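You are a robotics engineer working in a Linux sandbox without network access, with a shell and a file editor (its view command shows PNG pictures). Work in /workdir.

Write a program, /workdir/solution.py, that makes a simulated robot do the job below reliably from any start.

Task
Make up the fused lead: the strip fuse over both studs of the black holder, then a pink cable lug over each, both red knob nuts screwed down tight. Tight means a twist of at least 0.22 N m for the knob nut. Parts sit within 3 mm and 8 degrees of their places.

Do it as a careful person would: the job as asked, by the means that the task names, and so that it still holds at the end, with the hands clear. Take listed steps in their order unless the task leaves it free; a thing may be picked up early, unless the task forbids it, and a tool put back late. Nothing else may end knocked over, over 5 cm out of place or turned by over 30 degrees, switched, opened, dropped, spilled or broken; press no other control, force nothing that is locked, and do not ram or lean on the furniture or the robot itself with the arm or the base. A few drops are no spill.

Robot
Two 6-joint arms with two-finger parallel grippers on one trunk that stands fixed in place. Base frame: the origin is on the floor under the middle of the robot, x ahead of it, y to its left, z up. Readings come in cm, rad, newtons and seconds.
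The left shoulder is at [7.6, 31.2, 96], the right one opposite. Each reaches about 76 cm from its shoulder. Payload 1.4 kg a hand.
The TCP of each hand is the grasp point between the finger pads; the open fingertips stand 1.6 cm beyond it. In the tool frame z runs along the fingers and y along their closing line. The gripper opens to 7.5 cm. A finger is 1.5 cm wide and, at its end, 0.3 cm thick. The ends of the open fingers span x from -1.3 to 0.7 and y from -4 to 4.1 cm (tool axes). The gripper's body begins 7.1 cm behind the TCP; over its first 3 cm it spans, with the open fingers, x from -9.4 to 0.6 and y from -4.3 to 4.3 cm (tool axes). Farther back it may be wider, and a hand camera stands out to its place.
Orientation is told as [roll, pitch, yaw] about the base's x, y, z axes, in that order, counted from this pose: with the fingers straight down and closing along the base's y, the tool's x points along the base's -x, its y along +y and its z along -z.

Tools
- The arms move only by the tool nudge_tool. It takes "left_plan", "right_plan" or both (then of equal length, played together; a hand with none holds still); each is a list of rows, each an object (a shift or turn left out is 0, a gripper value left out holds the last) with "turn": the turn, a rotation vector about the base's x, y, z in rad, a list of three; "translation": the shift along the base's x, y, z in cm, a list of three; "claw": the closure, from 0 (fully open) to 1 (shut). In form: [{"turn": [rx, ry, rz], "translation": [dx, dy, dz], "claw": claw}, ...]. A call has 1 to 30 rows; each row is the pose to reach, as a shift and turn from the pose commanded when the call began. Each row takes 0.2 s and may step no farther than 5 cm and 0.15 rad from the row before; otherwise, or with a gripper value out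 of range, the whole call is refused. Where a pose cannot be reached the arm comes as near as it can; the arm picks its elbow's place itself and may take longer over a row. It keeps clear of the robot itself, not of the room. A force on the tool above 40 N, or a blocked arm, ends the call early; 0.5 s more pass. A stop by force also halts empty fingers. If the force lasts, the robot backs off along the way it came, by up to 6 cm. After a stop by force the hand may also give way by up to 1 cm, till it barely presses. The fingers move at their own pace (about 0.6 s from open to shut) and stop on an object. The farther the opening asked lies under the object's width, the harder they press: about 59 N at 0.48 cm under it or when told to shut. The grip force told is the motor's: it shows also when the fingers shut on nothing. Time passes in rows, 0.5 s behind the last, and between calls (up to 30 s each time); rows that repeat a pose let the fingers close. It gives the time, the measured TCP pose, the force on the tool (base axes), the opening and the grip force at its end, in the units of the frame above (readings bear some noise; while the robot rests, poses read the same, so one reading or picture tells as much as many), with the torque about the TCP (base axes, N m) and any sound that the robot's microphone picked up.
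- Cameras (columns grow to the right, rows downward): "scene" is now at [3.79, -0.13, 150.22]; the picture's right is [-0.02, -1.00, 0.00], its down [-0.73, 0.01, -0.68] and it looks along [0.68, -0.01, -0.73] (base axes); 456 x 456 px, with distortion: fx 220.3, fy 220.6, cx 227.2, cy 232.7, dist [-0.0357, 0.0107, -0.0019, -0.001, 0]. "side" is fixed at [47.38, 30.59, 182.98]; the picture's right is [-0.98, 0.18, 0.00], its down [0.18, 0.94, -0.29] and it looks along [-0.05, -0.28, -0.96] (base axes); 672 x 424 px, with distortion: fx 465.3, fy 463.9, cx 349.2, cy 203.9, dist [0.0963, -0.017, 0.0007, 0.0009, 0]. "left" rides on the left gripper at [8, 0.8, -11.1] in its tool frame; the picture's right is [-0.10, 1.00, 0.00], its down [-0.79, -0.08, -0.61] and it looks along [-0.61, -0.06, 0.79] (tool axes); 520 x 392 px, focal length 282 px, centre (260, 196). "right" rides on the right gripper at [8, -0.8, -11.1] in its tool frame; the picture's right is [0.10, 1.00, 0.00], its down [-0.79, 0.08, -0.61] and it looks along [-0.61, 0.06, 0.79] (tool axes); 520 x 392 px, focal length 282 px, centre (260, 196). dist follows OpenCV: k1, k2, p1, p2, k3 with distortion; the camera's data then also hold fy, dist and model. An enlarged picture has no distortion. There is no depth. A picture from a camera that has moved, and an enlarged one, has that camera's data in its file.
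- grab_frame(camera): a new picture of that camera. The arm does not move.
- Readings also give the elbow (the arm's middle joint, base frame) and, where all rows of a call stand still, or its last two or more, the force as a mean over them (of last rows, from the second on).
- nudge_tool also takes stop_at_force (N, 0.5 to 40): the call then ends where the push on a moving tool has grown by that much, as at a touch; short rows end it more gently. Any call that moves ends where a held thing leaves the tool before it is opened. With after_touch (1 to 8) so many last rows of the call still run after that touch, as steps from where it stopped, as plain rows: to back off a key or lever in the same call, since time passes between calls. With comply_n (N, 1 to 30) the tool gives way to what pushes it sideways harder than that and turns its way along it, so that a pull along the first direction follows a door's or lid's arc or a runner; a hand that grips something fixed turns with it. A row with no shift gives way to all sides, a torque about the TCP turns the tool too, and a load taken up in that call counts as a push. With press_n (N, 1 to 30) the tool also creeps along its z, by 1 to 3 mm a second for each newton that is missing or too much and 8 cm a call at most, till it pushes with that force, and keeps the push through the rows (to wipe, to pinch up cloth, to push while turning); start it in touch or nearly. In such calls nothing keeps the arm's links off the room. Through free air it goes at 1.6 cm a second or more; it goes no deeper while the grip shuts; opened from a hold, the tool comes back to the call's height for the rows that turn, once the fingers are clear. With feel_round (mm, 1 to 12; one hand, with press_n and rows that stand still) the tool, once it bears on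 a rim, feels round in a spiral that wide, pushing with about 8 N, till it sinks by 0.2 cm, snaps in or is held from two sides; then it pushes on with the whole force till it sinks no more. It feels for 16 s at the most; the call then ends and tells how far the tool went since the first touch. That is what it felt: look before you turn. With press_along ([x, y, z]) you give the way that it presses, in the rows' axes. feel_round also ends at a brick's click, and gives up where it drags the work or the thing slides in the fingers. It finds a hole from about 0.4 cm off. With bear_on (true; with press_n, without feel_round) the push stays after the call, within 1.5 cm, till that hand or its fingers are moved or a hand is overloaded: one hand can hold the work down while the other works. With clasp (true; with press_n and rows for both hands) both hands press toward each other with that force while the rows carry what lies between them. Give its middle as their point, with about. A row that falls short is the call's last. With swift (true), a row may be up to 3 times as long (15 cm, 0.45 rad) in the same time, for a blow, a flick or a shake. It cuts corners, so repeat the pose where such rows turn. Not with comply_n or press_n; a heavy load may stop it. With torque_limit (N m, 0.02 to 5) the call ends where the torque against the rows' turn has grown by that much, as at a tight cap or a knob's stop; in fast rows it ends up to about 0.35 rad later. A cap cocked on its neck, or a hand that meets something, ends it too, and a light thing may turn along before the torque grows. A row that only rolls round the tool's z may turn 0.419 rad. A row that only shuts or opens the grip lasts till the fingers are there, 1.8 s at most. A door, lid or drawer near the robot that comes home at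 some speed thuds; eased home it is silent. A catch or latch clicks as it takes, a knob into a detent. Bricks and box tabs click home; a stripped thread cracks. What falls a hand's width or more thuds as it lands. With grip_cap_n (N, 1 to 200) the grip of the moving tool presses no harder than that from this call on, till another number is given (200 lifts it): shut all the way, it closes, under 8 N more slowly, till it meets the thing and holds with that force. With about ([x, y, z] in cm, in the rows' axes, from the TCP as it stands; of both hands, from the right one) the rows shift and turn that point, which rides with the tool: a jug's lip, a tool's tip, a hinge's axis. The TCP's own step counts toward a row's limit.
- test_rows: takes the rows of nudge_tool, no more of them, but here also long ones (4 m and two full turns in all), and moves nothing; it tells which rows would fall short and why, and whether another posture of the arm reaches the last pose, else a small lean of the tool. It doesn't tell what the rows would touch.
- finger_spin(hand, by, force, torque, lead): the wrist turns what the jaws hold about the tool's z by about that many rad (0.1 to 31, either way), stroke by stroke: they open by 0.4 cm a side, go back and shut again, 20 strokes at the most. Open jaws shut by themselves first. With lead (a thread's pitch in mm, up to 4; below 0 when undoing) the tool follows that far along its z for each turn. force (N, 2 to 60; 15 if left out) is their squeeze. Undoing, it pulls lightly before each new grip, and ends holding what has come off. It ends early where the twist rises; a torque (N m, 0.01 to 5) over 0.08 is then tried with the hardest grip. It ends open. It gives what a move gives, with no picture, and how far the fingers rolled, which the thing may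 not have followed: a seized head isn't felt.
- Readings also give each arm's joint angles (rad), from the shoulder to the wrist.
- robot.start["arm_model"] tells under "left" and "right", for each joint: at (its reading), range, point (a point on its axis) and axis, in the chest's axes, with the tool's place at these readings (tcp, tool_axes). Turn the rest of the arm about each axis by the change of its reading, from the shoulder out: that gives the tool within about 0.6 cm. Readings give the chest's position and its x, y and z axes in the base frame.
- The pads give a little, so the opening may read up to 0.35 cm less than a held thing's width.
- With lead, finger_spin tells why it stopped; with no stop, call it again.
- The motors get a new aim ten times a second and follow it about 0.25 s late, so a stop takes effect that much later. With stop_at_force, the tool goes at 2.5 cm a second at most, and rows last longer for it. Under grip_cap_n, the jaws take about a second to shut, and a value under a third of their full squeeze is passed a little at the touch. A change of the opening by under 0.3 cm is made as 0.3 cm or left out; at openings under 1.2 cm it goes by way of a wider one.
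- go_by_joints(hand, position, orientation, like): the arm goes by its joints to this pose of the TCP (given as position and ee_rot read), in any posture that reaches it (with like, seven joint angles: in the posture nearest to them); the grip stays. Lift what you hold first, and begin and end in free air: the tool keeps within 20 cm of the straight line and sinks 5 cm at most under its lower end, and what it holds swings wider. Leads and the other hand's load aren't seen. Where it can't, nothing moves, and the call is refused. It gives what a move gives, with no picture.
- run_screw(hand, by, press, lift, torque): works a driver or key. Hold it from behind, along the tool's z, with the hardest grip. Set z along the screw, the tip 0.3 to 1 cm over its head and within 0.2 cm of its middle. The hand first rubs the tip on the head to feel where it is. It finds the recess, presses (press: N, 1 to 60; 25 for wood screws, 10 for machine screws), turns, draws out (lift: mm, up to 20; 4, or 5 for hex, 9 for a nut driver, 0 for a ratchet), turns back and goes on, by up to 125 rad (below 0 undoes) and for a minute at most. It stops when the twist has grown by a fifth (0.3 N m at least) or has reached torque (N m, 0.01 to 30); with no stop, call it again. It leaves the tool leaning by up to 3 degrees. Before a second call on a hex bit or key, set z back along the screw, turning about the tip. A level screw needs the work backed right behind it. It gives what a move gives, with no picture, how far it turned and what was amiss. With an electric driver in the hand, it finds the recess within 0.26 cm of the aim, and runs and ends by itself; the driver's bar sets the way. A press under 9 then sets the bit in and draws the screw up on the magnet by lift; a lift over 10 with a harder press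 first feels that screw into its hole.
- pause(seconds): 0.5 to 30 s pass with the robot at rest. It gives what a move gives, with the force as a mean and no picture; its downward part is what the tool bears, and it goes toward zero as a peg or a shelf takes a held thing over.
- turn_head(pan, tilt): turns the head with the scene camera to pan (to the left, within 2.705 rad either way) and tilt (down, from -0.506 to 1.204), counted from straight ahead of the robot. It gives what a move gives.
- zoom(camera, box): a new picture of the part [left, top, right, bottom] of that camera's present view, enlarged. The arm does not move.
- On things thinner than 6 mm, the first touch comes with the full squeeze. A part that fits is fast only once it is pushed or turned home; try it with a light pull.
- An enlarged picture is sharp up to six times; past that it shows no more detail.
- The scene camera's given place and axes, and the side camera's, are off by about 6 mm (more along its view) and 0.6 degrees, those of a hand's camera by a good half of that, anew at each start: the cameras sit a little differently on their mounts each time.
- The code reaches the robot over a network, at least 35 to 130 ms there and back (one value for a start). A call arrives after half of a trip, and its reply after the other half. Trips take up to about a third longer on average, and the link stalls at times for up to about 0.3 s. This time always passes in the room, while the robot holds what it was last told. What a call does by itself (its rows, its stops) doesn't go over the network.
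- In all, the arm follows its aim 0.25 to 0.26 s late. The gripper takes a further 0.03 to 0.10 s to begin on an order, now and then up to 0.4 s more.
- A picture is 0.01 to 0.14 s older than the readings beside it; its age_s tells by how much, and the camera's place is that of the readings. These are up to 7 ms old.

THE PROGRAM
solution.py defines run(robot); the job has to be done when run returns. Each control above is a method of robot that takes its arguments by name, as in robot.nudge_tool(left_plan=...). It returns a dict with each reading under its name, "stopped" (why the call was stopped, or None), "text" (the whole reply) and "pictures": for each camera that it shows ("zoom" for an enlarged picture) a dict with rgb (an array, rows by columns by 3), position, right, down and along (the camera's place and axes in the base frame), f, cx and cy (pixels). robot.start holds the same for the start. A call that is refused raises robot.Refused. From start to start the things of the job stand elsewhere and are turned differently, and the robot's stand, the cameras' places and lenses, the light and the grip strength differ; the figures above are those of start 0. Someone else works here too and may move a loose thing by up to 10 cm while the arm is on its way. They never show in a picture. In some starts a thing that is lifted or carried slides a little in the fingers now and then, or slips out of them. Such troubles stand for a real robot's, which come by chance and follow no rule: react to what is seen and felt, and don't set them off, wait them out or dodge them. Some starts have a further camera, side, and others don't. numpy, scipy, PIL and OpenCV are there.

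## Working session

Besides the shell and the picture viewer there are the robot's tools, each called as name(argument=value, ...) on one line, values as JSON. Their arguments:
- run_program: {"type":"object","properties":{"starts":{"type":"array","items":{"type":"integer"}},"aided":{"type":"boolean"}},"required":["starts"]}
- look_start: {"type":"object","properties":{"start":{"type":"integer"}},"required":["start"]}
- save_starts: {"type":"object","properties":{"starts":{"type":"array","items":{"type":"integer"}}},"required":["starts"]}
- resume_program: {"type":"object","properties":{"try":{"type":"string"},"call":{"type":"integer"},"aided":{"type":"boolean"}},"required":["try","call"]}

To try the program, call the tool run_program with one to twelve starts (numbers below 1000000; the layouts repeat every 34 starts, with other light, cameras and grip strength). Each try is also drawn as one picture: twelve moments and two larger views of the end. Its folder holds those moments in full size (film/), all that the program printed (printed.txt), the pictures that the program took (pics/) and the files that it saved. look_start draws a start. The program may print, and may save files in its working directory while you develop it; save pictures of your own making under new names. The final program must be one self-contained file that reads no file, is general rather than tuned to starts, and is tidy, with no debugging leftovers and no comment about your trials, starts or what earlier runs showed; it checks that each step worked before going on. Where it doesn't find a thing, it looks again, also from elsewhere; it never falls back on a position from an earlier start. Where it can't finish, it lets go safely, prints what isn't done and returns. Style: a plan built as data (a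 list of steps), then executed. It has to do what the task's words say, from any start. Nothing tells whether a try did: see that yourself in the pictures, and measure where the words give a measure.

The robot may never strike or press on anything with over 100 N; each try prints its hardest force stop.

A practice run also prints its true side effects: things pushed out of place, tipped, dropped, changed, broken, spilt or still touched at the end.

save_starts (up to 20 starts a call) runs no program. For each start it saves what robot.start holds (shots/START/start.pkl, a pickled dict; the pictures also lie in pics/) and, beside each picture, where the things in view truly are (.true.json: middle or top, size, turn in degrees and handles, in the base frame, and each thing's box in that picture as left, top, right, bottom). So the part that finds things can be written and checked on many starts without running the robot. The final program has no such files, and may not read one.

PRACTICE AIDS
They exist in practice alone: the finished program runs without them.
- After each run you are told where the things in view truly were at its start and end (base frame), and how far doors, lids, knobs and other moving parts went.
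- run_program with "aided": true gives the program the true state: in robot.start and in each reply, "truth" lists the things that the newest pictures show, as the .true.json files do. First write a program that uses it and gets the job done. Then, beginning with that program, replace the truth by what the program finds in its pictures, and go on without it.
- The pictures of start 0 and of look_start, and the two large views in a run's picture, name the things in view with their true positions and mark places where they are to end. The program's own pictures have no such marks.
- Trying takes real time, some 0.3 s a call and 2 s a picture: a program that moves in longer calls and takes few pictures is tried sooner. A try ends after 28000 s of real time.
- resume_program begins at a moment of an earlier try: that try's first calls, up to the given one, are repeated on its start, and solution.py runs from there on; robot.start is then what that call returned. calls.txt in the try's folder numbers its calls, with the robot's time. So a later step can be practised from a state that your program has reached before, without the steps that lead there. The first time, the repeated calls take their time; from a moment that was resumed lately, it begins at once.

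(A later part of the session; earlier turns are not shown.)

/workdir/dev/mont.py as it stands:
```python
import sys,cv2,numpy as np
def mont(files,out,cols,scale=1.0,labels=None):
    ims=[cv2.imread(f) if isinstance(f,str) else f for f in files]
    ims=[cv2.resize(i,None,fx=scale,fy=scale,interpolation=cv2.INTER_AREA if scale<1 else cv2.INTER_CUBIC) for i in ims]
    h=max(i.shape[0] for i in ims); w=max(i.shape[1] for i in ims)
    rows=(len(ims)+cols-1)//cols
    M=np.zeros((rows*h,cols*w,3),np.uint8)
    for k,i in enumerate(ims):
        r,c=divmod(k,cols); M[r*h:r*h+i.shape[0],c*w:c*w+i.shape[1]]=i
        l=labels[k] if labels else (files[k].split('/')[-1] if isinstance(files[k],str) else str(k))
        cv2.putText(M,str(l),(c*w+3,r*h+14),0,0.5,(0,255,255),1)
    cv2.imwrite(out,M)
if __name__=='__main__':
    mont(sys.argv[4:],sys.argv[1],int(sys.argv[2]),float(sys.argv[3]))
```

View /workdir/dev/m1.png

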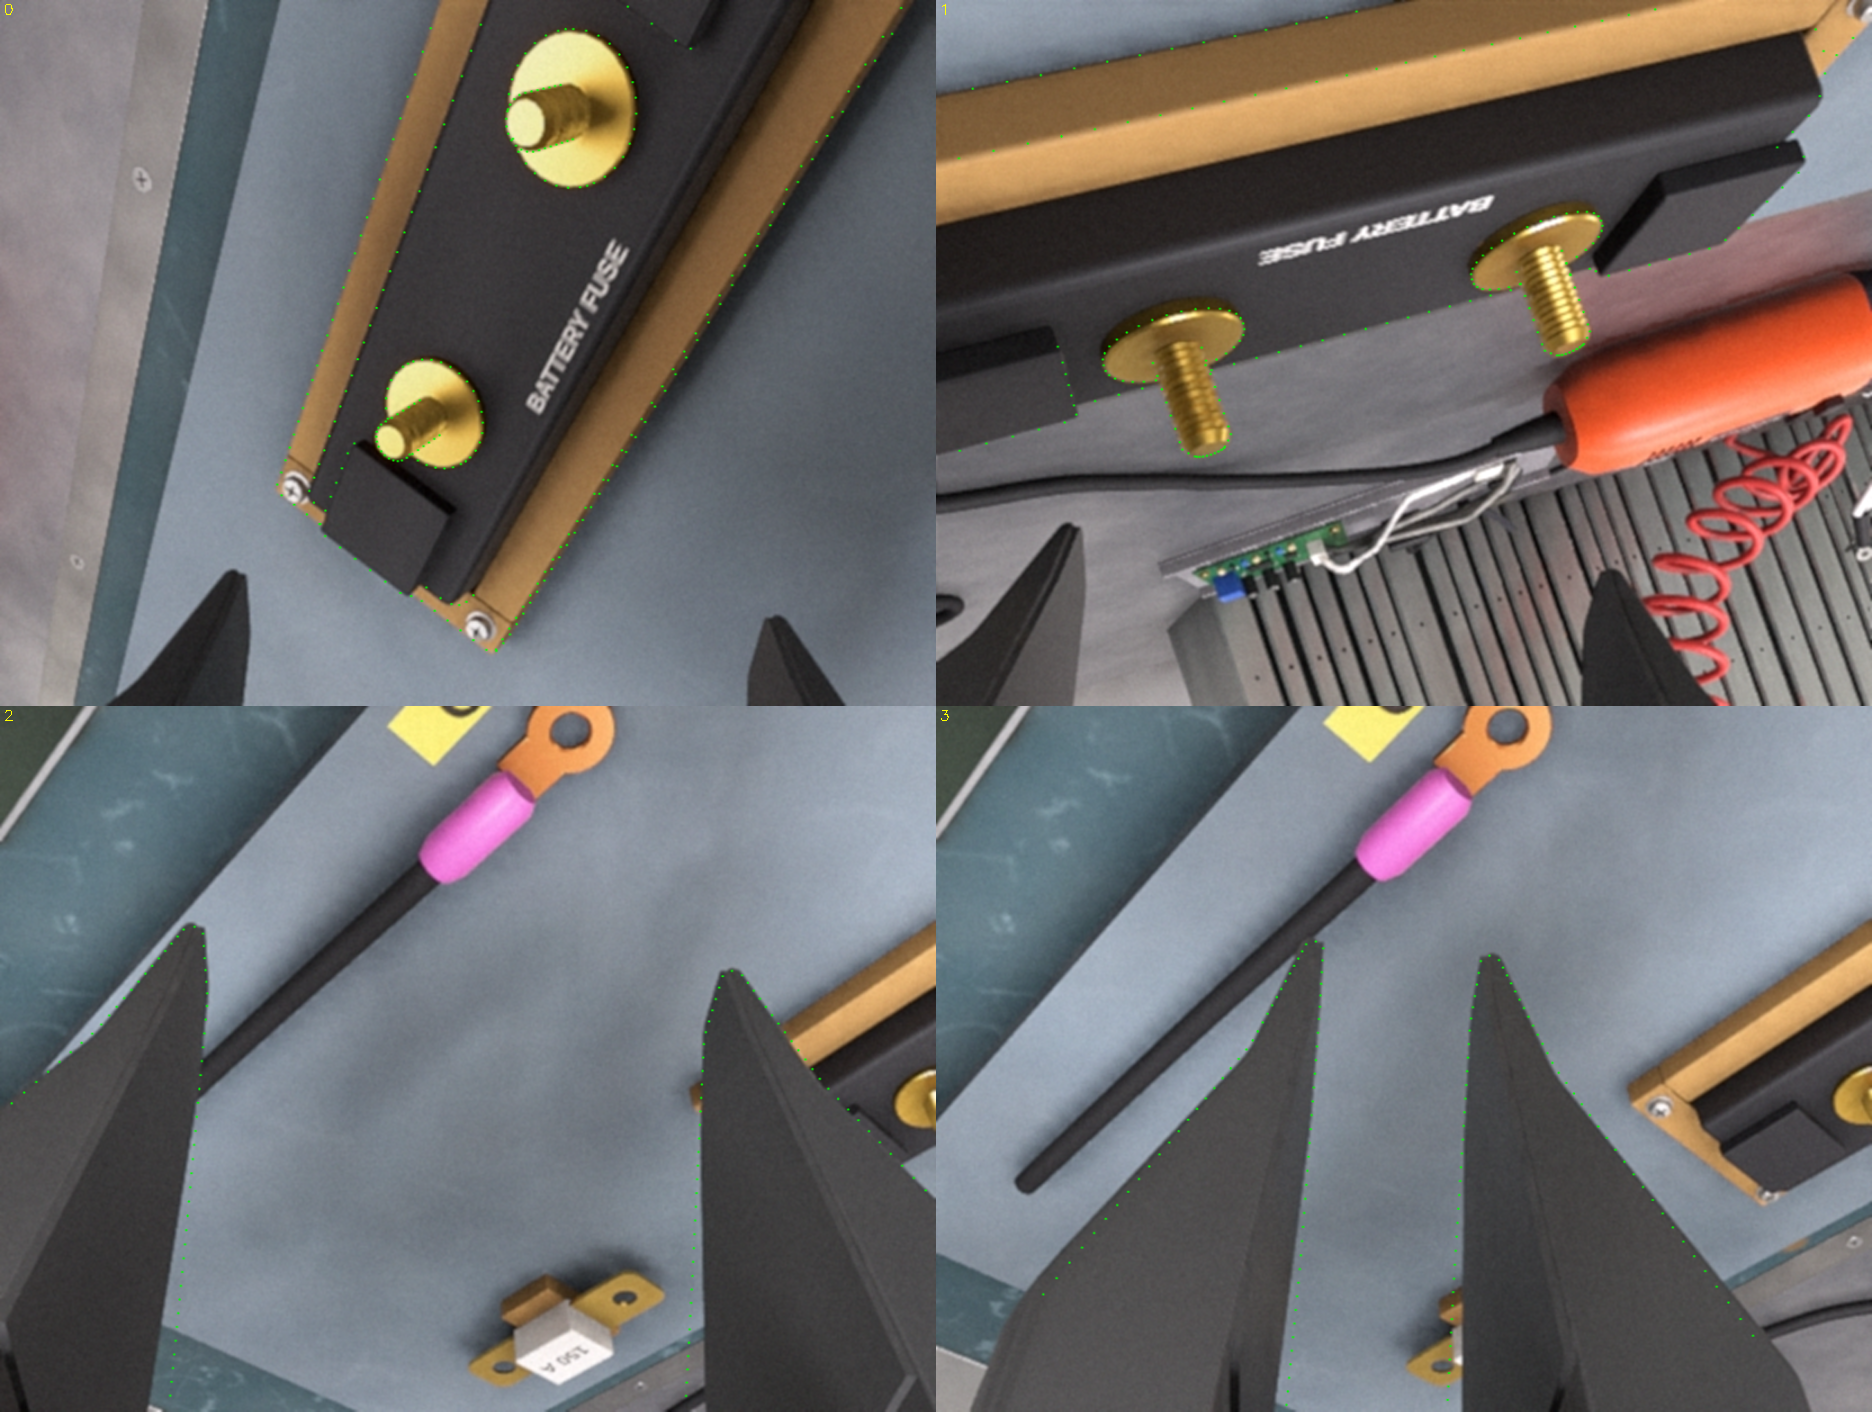

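```bash
cd /workdir && ls -la . src dev && cat src/00_head.py src/10_geometry.py src/20_shapes.py
```

```text
.:
total 44
drwxr-xr-x  8 agent agent 4096 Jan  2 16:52 .
drwxr-xr-x 22 root  root  4096 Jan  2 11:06 ..
drwxr-xr-x  2 agent agent 4096 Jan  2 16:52 dev
drwxr-xr-x  2 agent agent 4096 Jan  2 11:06 pics
drwxr-xr-x  9 agent agent 4096 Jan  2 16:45 runs
drwxr-xr-x 36 agent agent 4096 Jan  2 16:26 shots
-rw-r--r--  1 agent agent 6116 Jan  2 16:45 solution.py
drwxr-xr-x  2 agent agent 4096 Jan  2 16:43 src
drwxr-xr-x  3 agent agent 4096 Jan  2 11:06 start0

dev:
total 5060
drwxr-xr-x 2 agent agent    4096 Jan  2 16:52 .
drwxr-xr-x 8 agent agent    4096 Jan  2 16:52 ..
-rw-r--r-- 1 agent agent    4653 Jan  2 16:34 base.py
-rw-r--r-- 1 agent agent    1085 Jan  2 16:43 c1.py
-rw-r--r-- 1 agent agent    1205 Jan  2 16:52 c2.py
-rw-r--r-- 1 agent agent    1433 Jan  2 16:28 e1.py
-rw-r--r-- 1 agent agent    1218 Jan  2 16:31 e2.py
-rw-r--r-- 1 agent agent    1621 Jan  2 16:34 e3.py
-rw-r--r-- 1 agent agent    1477 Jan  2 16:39 e4.py
-rw-r--r-- 1 agent agent    1463 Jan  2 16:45 e5.py
-rw-r--r-- 1 agent agent     781 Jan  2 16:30 kin0.py
-rw-r--r-- 1 agent agent     738 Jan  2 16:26 lay.py
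-rw-r--r-- 1 agent agent     673 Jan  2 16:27 lay2.py
-rw-r--r-- 1 agent agent 3051027 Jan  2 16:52 m1.png
-rw-r--r-- 1 agent agent 2042063 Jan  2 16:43 m2.png
-rw-r--r-- 1 agent agent     793 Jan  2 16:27 mont.py
-rw-r--r-- 1 agent agent    5214 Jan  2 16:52 shapes_p.py
-rw-r--r-- 1 agent agent     663 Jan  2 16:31 t1.py
-rw-r--r-- 1 agent agent     674 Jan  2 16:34 t2.py
-rw-r--r-- 1 agent agent    1136 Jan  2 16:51 t3.py
-rw-r--r-- 1 agent agent     697 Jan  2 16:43 vlib.py

src:
total 32
drwxr-xr-x 2 agent agent 4096 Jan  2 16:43 .
drwxr-xr-x 8 agent agent 4096 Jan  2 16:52 ..
-rw-r--r-- 1 agent agent  338 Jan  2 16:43 00_head.py
-rw-r--r-- 1 agent agent 1779 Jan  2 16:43 10_geometry.py
-rw-r--r-- 1 agent agent 4168 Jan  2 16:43 20_shapes.py
-rw-r--r-- 1 agent agent 6008 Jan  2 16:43 30_vision.py
"""Makes up the fused lead: strip fuse, two cable lugs, two knob nuts.

Lengths are in cm, angles in rad; poses are 4 x 4 matrices in the base frame.
"""
import itertools
import math
from dataclasses import dataclass, field

import cv2
import numpy as np
from scipy.spatial import ConvexHull
from scipy.spatial.transform import Rotation

# ---------------------------------------------------------------- geometry

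X, Y, Z = np.eye(3)
DEG = math.pi / 180


def unit(v):
    v = np.asarray(v, float)
    return v / np.maximum(np.linalg.norm(v, axis=-1, keepdims=True), 1e-12)


def norm(v):
    return float(np.linalg.norm(v))


def wrap(angle, period=2 * math.pi):
    return (angle + period / 2) % period - period / 2


def angle_between(a, b):
    return math.acos(max(-1.0, min(1.0, float(unit(a) @ unit(b)))))


def rot(vector):
    """Rotation matrix of a rotation vector."""
    return cv2.Rodrigues(np.asarray(vector, float))[0]


def rotvec(R):
    return Rotation.from_matrix(R[:3, :3]).as_rotvec()


def pose(R=None, t=(0, 0, 0)):
    T = np.eye(4)
    if R is not None:
        T[:3, :3] = R
    T[:3, 3] = t
    return T


def shift(t):
    return pose(None, t)


def turn(vector, about=(0, 0, 0)):
    """The motion that turns by a rotation vector about a point."""
    R = rot(vector)
    return pose(R, np.asarray(about) - R @ about)


def inv(T):
    return pose(T[:3, :3].T, -T[:3, :3].T @ T[:3, 3])


def apply(T, points):
    return np.asarray(points, float) @ T[:3, :3].T + T[:3, 3]


def blend(A, B, share):
    """The pose so far along the straight way from A to B."""
    w = rotvec(B[:3, :3] @ A[:3, :3].T)
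    return pose(rot(w * share) @ A[:3, :3], A[:3, 3] + (B[:3, 3] - A[:3, 3]) * share)


def gap_between(A, B):
    """Distance and angle between two poses."""
    return norm(A[:3, 3] - B[:3, 3]), norm(rotvec(A[:3, :3] @ B[:3, :3].T))


def heading(v):
    return math.atan2(v[1], v[0])


def tilt_of(T):
    return angle_between(T[:3, 2], Z)


def swing(a, b):
    """The shortest rotation vector that takes direction a to b."""
    return unit(np.cross(a, b)) * angle_between(a, b)


# ---------------------------------------------------------------- shapes

ANY, RED, PINK, WARM, DARK, LIGHT = range(6)    # what tells a surface from its background


class Block:
    """A convex solid that hides what is behind it, with holes along its z."""

    def __init__(self, points, holes=(), inset=0.03):
        self.points = np.asarray(points, float).reshape(-1, 3)
        planes = ConvexHull(self.points).equations
        self.planes = planes[np.unique(planes.round(4), axis=0, return_index=True)[1]]
        self.holes, self.inset = holes, inset

    def hides(self, points, eye):
        normals, offsets = self.planes[:, :3], self.planes[:, 3] + self.inset
        rays = eye - points
        height, rate = points @ normals.T + offsets, rays @ normals.T
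        t = -height / np.where(np.abs(rate) < 1e-9, 1e-9, rate)
        enter = np.where(rate < 0, t, 0).max(1).clip(0)
        leave = np.where(rate >= 0, t, 1).min(1).clip(None, 1)
        hidden = enter < leave
        for x, y, radius in self.holes:
            through = [np.hypot(*(points[:, :2] + rays[:, :2] * s[:, None] - (x, y)).T) < radius + self.inset
                       for s in (enter, leave)]
            hidden &= ~(through[0] & through[1])
        return hidden


class Shape:
    """The edges of a thing, as samples with the normals of the two faces that meet there."""

    def __init__(self):
        self.samples = np.zeros((0, 15))
        self.blocks = []

    def edges(self, rings, cue=ANY, hole=False, creases=True, step=0.2, skip=()):
        """Adds the surface that joins the rings; skip names rings whose edges do not show."""
        rings = np.asarray(rings, float)
        ahead = np.roll(rings, -1, 1)
        side = unit(np.cross(ahead[1:] - rings[:-1], rings[1:] - ahead[:-1]))
        if np.sum(side[0] * (rings[0] - rings[0].mean(0))) * (-1 if hole else 1) < 0:
            side = -side
        cap = np.broadcast_to(unit(np.cross(rings[0], ahead[0]).sum(0)), rings[:1].shape)
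        cap = cap * np.sign(cap[0, 0] @ (rings[-1].mean(0) - rings[0].mean(0)))
        faces = np.concatenate([-cap, side, cap])
        shown = [i for i in range(len(rings)) if i not in skip]
        lines = np.concatenate([
            np.concatenate([rings, ahead, faces[:-1], faces[1:]], -1)[shown].reshape(-1, 12),
            np.concatenate([rings[:-1], rings[1:], np.roll(side, 1, 1), side], -1).reshape(-1, 12)])
        rows = []
        for a, b, n1, n2 in lines.reshape(-1, 4, 3):
            count = max(1, round(norm(b - a) / step))
            crease = creases and n1 @ n2 < 0.6
            rows += [[*(a + (b - a) * (i + 0.5) / count), *((b - a) / count), *n1, *n2, crease, cue, hole]
                     for i in range(count)]
        self.samples = np.concatenate([self.samples, rows])
        return self

    def block(self, points, holes=(), inset=0.03):
        self.blocks.append(Block(points, holes, inset))
        return self

    def solid(self, rings, cue=ANY, holes=(), **how):
        return self.edges(rings, cue, **how).block(rings, holes)

    def hides(self, T, points, eye):
        back = inv(T)
        points, eye = apply(back, points), apply(back, eye)
        hidden = np.zeros(len(points), bool)
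        for block in self.blocks:
            hidden |= block.hides(points, eye)
        return hidden


def circle(radius, x=0.0, y=0.0, n=32):
    a = np.arange(n) * 2 * math.pi / n
    return np.c_[x + radius * np.cos(a), y + radius * np.sin(a)]


def rectangle(x0, x1, y0, y1, corner=0.0):
    if not corner:
        return np.array([(x1, y1), (x0, y1), (x0, y0), (x1, y0)], float)
    middles = rectangle(x0 + corner, x1 - corner, y0 + corner, y1 - corner)
    return np.array([m + corner * np.array([math.cos(a), math.sin(a)]) for k, m in enumerate(middles)
                     for a in (k + np.linspace(0, 1, 5)) * math.pi / 2])


def at_height(outline, z):
    return np.c_[outline, np.full(len(outline), z)]


def prism(outline, z0, z1):
    return np.array([at_height(outline, z0), at_height(outline, z1)])


def lathe(profile, x=0.0, y=0.0, n=32):
    return np.array([at_height(circle(r, x, y, n), z) for r, z in profile])
```

```bash
cd /workdir && cat src/30_vision.py && cat dev/vlib.py dev/shapes_p.py
```

```text
# ---------------------------------------------------------------- fitting shapes to pictures

class View:
    """A picture without distortion, and the pose of its camera."""

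    def __init__(self, picture, camera):
        self.camera, self.eye = camera, camera[:3, 3]
        self.f, self.middle = picture["f"], np.array([picture["cx"], picture["cy"]]) - 0.5
        self.rgb = np.asarray(picture["rgb"], np.uint8)
        self.size = np.array(self.rgb.shape[1::-1])
        smooth = cv2.GaussianBlur(self.rgb.astype(np.float32) / 255, (0, 0), 0.8)
        self.lab = cv2.cvtColor(smooth, cv2.COLOR_RGB2Lab)
        self.cover = []    # (shape, pose) of what may hide other things

    def project(self, points):
        local = (np.asarray(points, float) - self.eye) @ self.camera[:3, :3]
        return self.middle + self.f * local[..., :2] / np.maximum(local[..., 2:], 0.1)

    def ray(self, pixels):
        flat = (np.asarray(pixels, float) - self.middle) / self.f
        return unit(np.concatenate([flat, np.ones_like(flat[..., :1])], -1) @ self.camera[:3, :3].T)

    def on_level(self, pixels, z):
        ray = self.ray(pixels)
        return self.eye + ray * ((z - self.eye[2]) / np.minimum(ray[..., 2:], -0.02))

    def scale(self, point):
        """Pixels for each cm at a point."""
        return self.f / max(1.0, (point - self.eye) @ self.camera[:3, 2])

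    def inside(self, pixels, border=3):
        return np.all((pixels > border) & (pixels < self.size - border), -1)

    def colours(self, pixels):
        pixels = pixels.astype(np.float32).reshape(len(pixels), -1, 2)
        return cv2.remap(self.lab, pixels, None, cv2.INTER_LINEAR, borderMode=cv2.BORDER_REPLICATE)


# The change of L, a and b on going from the background into a surface.
CUES = np.array([(0, 0, 0), (0, 0.9, 0.4), (0, 0.9, -0.4), (0, 0.2, 1.0), (-0.7, 0, 0), (0.7, 0, 0)])


def contour(shape, T, view):
    """The samples that show: indices, points, pixels, outward normals, lengths in pixels, cues."""
    s = shape.samples
    sight = apply(inv(T), view.eye) - s[:, :3]
    first, second = np.sum(sight * s[:, 6:9], 1) > 0, np.sum(sight * s[:, 9:12], 1) > 0
    rim = first != second
    index = np.flatnonzero(rim | (first & second & (s[:, 12] > 0)))
    points = apply(T, s[index, :3])
    shown = view.inside(view.project(points))
    for other, where in [(shape, T)] + view.cover:
        shown[shown] = ~other.hides(where, points[shown], view.eye)
    index, points = index[shown], points[shown]
    s, pixels = s[index], view.project(points)
    along = view.project(points + s[:, 3:6] @ T[:3, :3].T) - pixels
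    normals = unit(along) @ np.array([[0, 1], [-1, 0]])
    out = view.project(points + 0.01 * (s[:, 6:9] + s[:, 9:12]) @ T[:3, :3].T) - pixels
    normals *= np.where(np.sum(out * normals, 1) < 0, -1, 1)[:, None]
    cues = np.where(rim[index], s[:, 13], ANY).astype(int)
    return index, points, pixels, normals, np.linalg.norm(along, axis=1), cues


def find_edges(view, pixels, normals, cues, spread):
    """For each sample the offset of the likeliest edge along its normal, and the trust in it."""
    step = max(0.5, spread / 4)
    offsets = np.arange(-12, 13) * step
    lab = view.colours(pixels[:, None] + offsets[None, :, None] * normals[:, None])
    change = (lab[:, :-2] - lab[:, 2:]) / min(1.0, step) ** 0.7
    any_change = np.linalg.norm(change * (0.6, 1, 1), axis=2)
    cued = np.sum(change * CUES[cues][:, None], 2).clip(0)
    trust_any = np.array([0.7, 0.15, 0.15, 0.6, 0.4, 0.6])[cues][:, None]
    strength = np.maximum(any_change * trust_any, cued)
    mid, before, after = strength[:, 1:-1], strength[:, :-2], strength[:, 2:]
    peak = (mid > before) & (mid >= after)
    where = offsets[2:-2] + step * np.where(peak, 0.5 * (after - before) / (2 * mid - before - after + 1e-6), 0)
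    score = peak * mid ** 2 / (mid ** 2 + 16) * (mid / (mid + 15) + 0.5) / 1.2 * np.exp(-0.5 * (where / spread) ** 2)
    best = score.argmax(1)[:, None]
    return np.take_along_axis(where, best, 1)[:, 0], np.take_along_axis(score, best, 1)[:, 0]


@dataclass
class Fit:
    pose: np.ndarray
    match: float    # the share of the visible outline that lies on edges of the picture
    shown: float    # the length of the visible outline, cm


def fit_shape(shape, start, views, reach=0.4, play=(1, 1, 1, 0.3, 0.3, 0.3), prior=None):
    """Moves a shape till its edges lie on those of the pictures.

    reach is how far off the start may be; play says how far the shape is likely to be
    shifted along and turned about the base's axes from the prior pose.
    """
    T, prior = start.copy(), start if prior is None else prior
    stiffness = 1 / np.square(play)
    spreads = [reach]
    while spreads[-1] * max(v.scale(T[:3, 3]) for v in views) > 1.5:
        spreads.append(spreads[-1] * 0.78)
    for spread in spreads + spreads[-1:] * 3:
        away = np.r_[T[:3, 3] - prior[:3, 3], rotvec(T[:3, :3] @ prior[:3, :3].T)]
        H, g, matched, shown = np.diag(stiffness), -stiffness * away, 0.0, 1e-6
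        for view in views:
            _, points, pixels, normals, lengths, cues = contour(shape, T, view)
            if len(points) < 4:
                continue
            scale = view.scale(T[:3, 3])
            sigma = max(1.5, spread * scale)
            offsets, trust = find_edges(view, pixels, normals, cues, sigma)
            local = (points - view.eye) @ view.camera[:3, :3]
            push = np.c_[normals, -np.sum(normals * local[:, :2], 1) / local[:, 2]] * view.f / local[:, 2:]
            push = push @ view.camera[:3, :3].T
            J = np.c_[push, np.cross(points - T[:3, 3], push)]
            weight = trust * lengths / (3 * sigma ** 2)
            H, g = H + (J.T * weight) @ J, g + (J.T * weight) @ offsets
            matched, shown = matched + trust @ lengths / scale, shown + lengths.sum() / scale
        step = np.linalg.solve(H, g)
        T = shift(step[:3]) @ turn(step[3:], T[:3, 3]) @ T
    return Fit(T, matched / shown, shown)


import glob,pickle,json,sys,time,os
for f in sorted(glob.glob('/workdir/src/[0-8]*.py')): exec(compile(open(f).read(),f,'exec'))
from mont import mont
np.set_printoptions(precision=3,suppress=True,linewidth=200)
def cam_of(p):
    R=np.c_[p['right'],p['down'],p['along']]; u,_,vt=np.linalg.svd(R); return pose(u@vt,p['position'])
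def mkview(p): return View(p,cam_of(p))
def draw(view,items,k=1):
    im=cv2.resize(view.rgb[...,::-1].copy(),None,fx=k,fy=k,interpolation=cv2.INTER_CUBIC)
    for sh,T,*c in items:
        _,_,px,n,l,cues=contour(sh,T,view)
        for p in px: cv2.circle(im,tuple(int(round(v*16)) for v in (p+0.5)*k-0.5),10,c[0] if c else (0,255,0),-1,cv2.LINE_AA,4)
    return im
from vlib import *
HP=dict(fx=3.4,fy=8.45,fh=0.9,bx=2.2,by=7.3,bh=1.8,rb=0.25,sy=3.05,pr=1.05,ph=2.0,sr=0.38,sh=3.9,ch=0.08,kx=1.2,k0=4.7,k1=7.3,kh=2.2,ix=2.25,iy=7.35)
def holder(p):
    s=Shape()
    s.solid(prism(rectangle(-p['fx'],p['fx'],-p['fy'],p['fy']),0,p['fh']),WARM,step=0.4)
    s.edges(prism(rectangle(-p['ix'],p['ix'],-p['iy'],p['iy']),0,p['fh']),ANY,hole=True,step=0.4,skip=(0,))
    o=lambda d,z: at_height(rectangle(-p['bx']+d,p['bx']-d,-p['by']+d,p['by']-d),z)
    s.solid([o(0,0),o(0,p['bh']-p['rb']),o(p['rb']*.3,p['bh']-p['rb']*.3),o(p['rb'],p['bh'])],DARK,creases=False,step=0.4)
    for k in(-1,1):
        s.solid(lathe([(p['pr'],p['bh']),(p['pr'],p['ph'])],0,k*p['sy']),WARM,creases=False)
        s.solid(lathe([(p['sr'],p['ph']),(p['sr'],p['sh']-p['ch']),(p['sr']-p['ch'],p['sh'])],0,k*p['sy'],24),WARM,creases=False,skip=(0,))
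        s.solid(prism(rectangle(-p['kx'],p['kx'],*sorted([k*p['k0'],k*p['k1']])),p['bh'],p['kh']),DARK,creases=False,step=0.4,skip=(0,))
    return s
FP=dict(l=4.2,w=1.0,c=0.4,t0=0.0,t1=0.15,hy=3.0,hr=0.45,bx=1.15,by=1.3,b0=-0.15,b1=1.25,rb=0.1)
def fuse(p):
    s=Shape(); holes=[(0,k*p['hy'],p['hr']) for k in(-1,1)]
    s.solid(prism(rectangle(-p['w'],p['w'],-p['l'],p['l'],p['c']),p['t0'],p['t1']),WARM,holes,creases=False)
    for x,y,r in holes: s.edges(lathe([(r,p['t0']),(r,p['t1'])],x,y,24),WARM,hole=True,creases=False)
    o=lambda d,z: at_height(rectangle(-p['bx']+d,p['bx']-d,-p['by']+d,p['by']-d),z)
    s.solid([o(0,p['b0']),o(0,p['b1']-p['rb']),o(p['rb'],p['b1'])],LIGHT,creases=False)
    return s
LP=dict(R=1.0,r=0.45,t=0.22,w=0.65,s0=1.7,s1=4.5,sr=0.66,sz=0.66,tp=0.35,re=0.55,rf=0.55)
def lug(p):
    s=Shape(); a0=math.asin(p['w']/p['R']); a=np.linspace(a0,2*math.pi-a0,28)
    out=np.r_[np.c_[np.cos(a),np.sin(a)]*p['R'],[(p['s0']+.1,-p['w']),(p['s0']+.1,p['w'])]]
    s.edges(prism(out,0,p['t']),WARM,creases=False).block(lathe([(p['R'],0),(p['R'],p['t'])]),[(0,0,p['r'])])
    s.block(prism(rectangle(0.6,p['s0']+.1,-p['w'],p['w']),0,p['t']))
    s.edges(lathe([(p['r'],0),(p['r'],p['t'])],n=24),WARM,hole=True,creases=False)
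    sl=lathe([(p['rf'],p['s0']),(p['sr'],p['s0']+p['tp']),(p['sr'],p['s1']-p['tp']),(p['re'],p['s1'])])[...,[2,0,1]]+[0,0,p['sz']]
    s.solid(sl,PINK,creases=False)
    s.block(lathe([(.46,p['s1']),(.46,p['s1']+3)],n=12)[...,[2,0,1]]+[0,0,p['sz']])
    return s
NP=dict(R=1.35,A=0.1,A2=0.0,k0=1.1,k1=2.4,sr=0.8,br=0.45,ch=0.06,dr=0.6)
def nut(p):
    s=Shape(); a=np.arange(60)*2*math.pi/60; r=p['R']+p['A']*np.cos(6*a)+p['A2']*np.cos(12*a)
    out=np.c_[r*np.cos(a),r*np.sin(a)]
    s.edges(prism(out,p['k0'],p['k1']),RED).block(prism(out[::10]*.98,p['k0'],p['k1']))
    s.solid(lathe([(p['sr']-p['ch'],0),(p['sr'],p['ch']),(p['sr'],p['k0'])]),WARM,creases=False,skip=(2,))
    s.edges(lathe([(p['br'],0),(p['br'],p['k0'])],n=24),ANY,hole=True,skip=(1,))
    s.edges(lathe([(p['dr'],p['k1']-.3),(p['dr'],p['k1'])],n=24),ANY,hole=True,skip=(0,))
    return s
def multi(shape,T0,view,play,n=3,d=0.5,reach=0.3):
    best=None
    for i in range(-n,n+1):
        for j in range(-n,n+1):
            S=shift(view.camera[:3,0]*i*d+view.camera[:3,1]*j*d)@T0
            _,_,px,nn,l,c=contour(shape,S,view)
            if len(px)<10: continue
            sc=find_edges(view,px,nn,c,reach*view.scale(S[:3,3])*.6)[1]@l/l.sum()
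            best=(best or [])+[(sc,S)]
    best.sort(key=lambda a:-a[0])
    return max((fit_shape(shape,S,[view],reach,play,T0) for _,S in best[:6]),key=lambda f:f.match)
def calib(maker,P,free,obs,iters=8,spread=3):
    P=dict(P)
    for it in range(iters):
        sh=maker(P); ds=[]
        for k in free:
            Q=dict(P); Q[k]+=1e-4; s2=maker(Q).samples
            ds.append((s2[:,:3]-sh.samples[:,:3])/1e-4 if s2.shape==sh.samples.shape else np.zeros((len(sh.samples),3)))
        ds=np.array(ds); n=len(free); N=n+6*len(obs); H=np.eye(N)*20; g=np.zeros(N)
        sg=max(1.5,spread*.8**it)
        for i,(v,T) in enumerate(obs):
            idx,pts,px,nn,l,c=contour(sh,T,v); off,tr=find_edges(v,px,nn,c,sg)
            loc=(pts-v.eye)@v.camera[:3,:3]
            push=(np.c_[nn,-np.sum(nn*loc[:,:2],1)/loc[:,2]]*v.f/loc[:,2:])@v.camera[:3,:3].T
            J=np.zeros((len(idx),N)); J[:,n+6*i:n+6*i+6]=np.c_[push,np.cross(pts-T[:3,3],push)]
            J[:,:n]=np.einsum('kij,ij->ik',ds[:,idx]@T[:3,:3].T,push)
            w=tr*l/(3*sg**2); H+=(J.T*w)@J; g+=(J.T*w)@off
        x=np.linalg.solve(H,g)
        for k,d in zip(free,x): P[k]+=d
        obs=[(v,shift(x[n+6*i:n+6*i+3])@turn(x[n+6*i+3:n+6*i+6],T[:3,3])@T) for i,(v,T) in enumerate(obs)]
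    return P,obs
def zooms(run):
    st,log=pickle.load(open(f'/workdir/runs/{run}/log.pkl','rb'))
    return [mkview(o['pictures']['zoom']) for n,k,o in log if n=='zoom']
GP=dict(xf=0.62,xt=-0.6,z0=1.6,t0=0.22,z1=-0.9,x1=-3.3,t1=0.75,z2=-4.9,x2=-8.5,t2=2.2,i2=0.15)
def fingers(p,gap):
    s=Shape()
    for k in(-1,1):
        ring=lambda xb,i,t,z: at_height(rectangle(xb,p['xf'],*sorted([k*(gap/2+i),k*(gap/2+t)])),z)
        rs=[ring(p['xt'],0,p['t0'],p['z0']),ring(p['x1'],0,p['t1'],p['z1']),ring(p['x2'],p['i2'],p['t2'],p['z2'])]
        s.edges(rs,DARK,creases=False,skip=(1,2)).block(rs[:2]).block(rs[1:])
    return s
```

```bash
cd /workdir && cat dev/base.py && cat dev/lay2.py && cd dev && python3 lay2.py | cut -c1-220
```

```text
import numpy as np, pickle, os, math
from scipy.spatial.transform import Rotation as Rot
R0=np.diag([-1.,1.,-1.])
def rpy2R(r): return Rot.from_euler('xyz',r).as_matrix()@R0
def R2rpy(R): return Rot.from_matrix(R@R0.T).as_euler('xyz')
def rv(v): return Rot.from_rotvec(v).as_matrix()
def vr(R): return Rot.from_matrix(R).as_rotvec()
def down(yaw,pitch=0,roll=0): return rv([0,0,yaw])@rv([0,pitch,0])@rv([roll,0,0])@R0
class Bot:
    def __init__(s,robot):
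        s.r=robot; s.last=robot.start; s.log=[]
        s.cmd={h:s.pose(h) for h in('left','right')}
    def pose(s,h): return np.array(s.last[h+'_position'],float), rpy2R(s.last[h+'_ee_rot'])
    def call(s,name,**k):
        o=getattr(s.r,name)(**k)
        if 'left_position' in o: s.last=o
        s.log.append((name,k,o))
        return o
    def move(s,h,p,R=None,claw=None,step=3.0,astep=0.12,hold=0,**k):
        p0,Ra=s.cmd[h]; p=np.array(p,float); R=Ra if R is None else R
        w=vr(R@Ra.T); d=p-p0
        n=max(1,int(math.ceil(max(np.linalg.norm(d)/step,np.linalg.norm(w)/astep))))
        if n+hold>30:
            s.move(h,p0+d/2,rv(w/2)@Ra,claw,step,astep); return s.move(h,p,R,claw,step,astep,hold,**k)
        rows=[]
        for i in list(range(1,n+1))+[n]*hold:
            r={'translation':(d*i/n).tolist(),'turn':(w*i/n).tolist()}
            if claw is not None: r['claw']=claw
            rows.append(r)
        o=s.call('nudge_tool',**{h+'_plan':rows},**k)
        s.cmd[h]=(p,R)
        pm,Rm=s.pose(h)
        print(f"{o['time']:.1f} {h} cmd {np.round(p,2)} err {np.round(pm-p,2)} rot {np.round(np.degrees(vr(Rm@R.T)),2)} F {o[h+'_force']} gap {o[h+'_finger_gap']} gf {o[h+'_gripper_force']} stop {o['stopped']} pics {list(o.get('pictures',{}))}")
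        return o
    def save(s,name='log.pkl'):
        pickle.dump((s.r.start,s.log),open(name,'wb'))
def proj(c,P):
    d=np.asarray(P,float)-c['position']
    z=d@c['along']
    return np.stack([c['cx']+c['f']*(d@c['right'])/z, c['cy']+c.get('fy',c['f'])*(d@c['down'])/z],-1)
def zoom_at(b,cam,c,P,half):
    u,v=proj(c,P); h,w=c['rgb'].shape[:2]
    return b.call('zoom',camera=cam,box=[int(max(0,u-half)),int(max(0,v-half)),int(min(w,u+half)),int(min(h,v+half))])
SIDE={'left':1,'right':-1}
def Rx(a): return rv([a,0,0])
def Ry(a): return rv([0,a,0])
def Rz(a): return rv([0,0,a])
L1=26.4; L2=math.hypot(24.5,6); A2=math.atan2(6,24.5); L3=7.4; TOOL=np.array([4.4,0,16.63])
LO=np.array([-2.58,-1.536,0.035,-1.536,-1.536,-2.059]); HI=np.array([2.58,2.059,3.054,1.536,1.536,2.059])
def fk(h,q):
    a,q2,q4,q5,b,c=q
    r=2+L1*math.sin(q2)+L2*math.sin(q2+q4-A2)+L3*math.sin(q2+q4+q5)
    z=96+L1*math.cos(q2)+L2*math.cos(q2+q4-A2)+L3*math.cos(q2+q4+q5)
    R=Rz(a)@Ry(q2+q4+q5-math.pi)@Rx(b)@Rz(c)@R0
    return np.array([6+r*math.cos(a),30*SIDE[h]+r*math.sin(a),z])+R@TOOL,R
def ik(h,p,R):
    W=np.asarray(p,float)-R@TOOL-[6,30*SIDE[h],96]
    a=math.atan2(W[1],W[0]); M=Rz(-a)@R@R0
    th,b,c=Rot.from_matrix(M).as_euler('YXZ')
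    r=math.hypot(W[0],W[1])-2+L3*math.sin(th); z=W[2]+L3*math.cos(th)
    k=(r*r+z*z-L1*L1-L2*L2)/(2*L1*L2)
    if abs(k)>1: return None
    e=math.acos(k); q2=math.atan2(r,z)-math.atan2(L2*math.sin(e),L1+L2*k); q4=e+A2
    return np.array([a,q2,q4,th+math.pi-q2-q4,b,c])
def canon(h,j):
    s=SIDE[h]; return np.array([-s*j[0],j[1],j[3],j[4],s*(j[5]-math.pi/2),s*j[6]])
def margin(q): return -1 if q is None else float(min((q-LO).min(),(HI-q).min(),q[2]-A2-0.15))
def jac(h,q):
    p,R=fk(h,q); J=np.zeros((6,6))
    for j in range(6):
        d=np.zeros(6); d[j]=1e-5; p2,R2=fk(h,q+d)
        J[:3,j]=(p2-p)/1e-5; J[3:,j]=vr(R2@R.T)/1e-5
    return J
def qrows(b,h,qs,claw=None,**k):
    p0,Ra=b.cmd[h]; rows=[]
    for q in qs:
        p,R=fk(h,q); r={'translation':(p-p0).tolist(),'turn':vr(R@Ra.T).tolist()}
        if claw is not None: r['claw']=claw
        rows.append(r)
    o=b.call('nudge_tool',**{h+'_plan':rows},**k); b.cmd[h]=(p,R)
    if o['stopped'] or any('reach' in x for x in o): print('!!',[l for l in o['text'].split('\n') if 'reach' in l or 'stop' in l],o['stopped'])
    return o
def qmove(b,h,p,R,claw=None,hold=2):
    q1=ik(h,p,R)
    if margin(q1)<0: print('unreachable',h,p,q1); return None
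    q0=ik(h,*b.cmd[h])
    for n in range(1,200):
        qs=[q0+(q1-q0)*i/n for i in range(n+1)]; ps=[fk(h,q) for q in qs]
        if all(np.linalg.norm(a[0]-c[0])<4 and np.linalg.norm(vr(a[1]@c[1].T))<0.13 for a,c in zip(ps,ps[1:])): break
    qs=qs[1:]+[q1]*hold
    while qs: o=qrows(b,h,qs[:30],claw); qs=qs[30:]
    return o
def azim(h,p): return math.atan2(p[1]-30*SIDE[h],p[0]-6)
def leaned(h,p,yaw,lean):
    a=azim(h,p); return Rz(a)@Ry(-lean)@Rz(yaw-a)@R0
import json,glob,pickle,numpy as np
for s in range(34):
    d=pickle.load(open(f'shots/{s}/start.pkl','rb'))
    things={}
    for f in glob.glob(f'shots/{s}/pics/*.true.json'):
        for t in json.load(open(f))['things']:
            things[(t['name'],tuple(t['centre']))]=t
    o=f"{s:2d} {'S' if 'side' in d['pictures'] else '-'} "
    for k in sorted(things):
        t=things[k]
        if k[0]=='strip fuse holder': o+=f" H{t['centre'][:2]}"
    for k in sorted(things):
        t=things[k]
        if k[0] in('knob nut','crimped ring lug'): o+=f" {k[0][0]}({t['centre'][0]:.0f},{t['centre'][1]:.0f},{t['centre'][2]:.1f} y{t['yaw']:.0f} t{t['tilt']})"
    print(o)Traceback (most recent call last):
  File "/workdir/dev/lay2.py", line 3, in <module>
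    d=pickle.load(open(f'shots/{s}/start.pkl','rb'))
                  ~~~~^^^^^^^^^^^^^^^^^^^^^^^^^^^^^
FileNotFoundError: [Errno 2] No such file or directory: 'shots/0/start.pkl'
```

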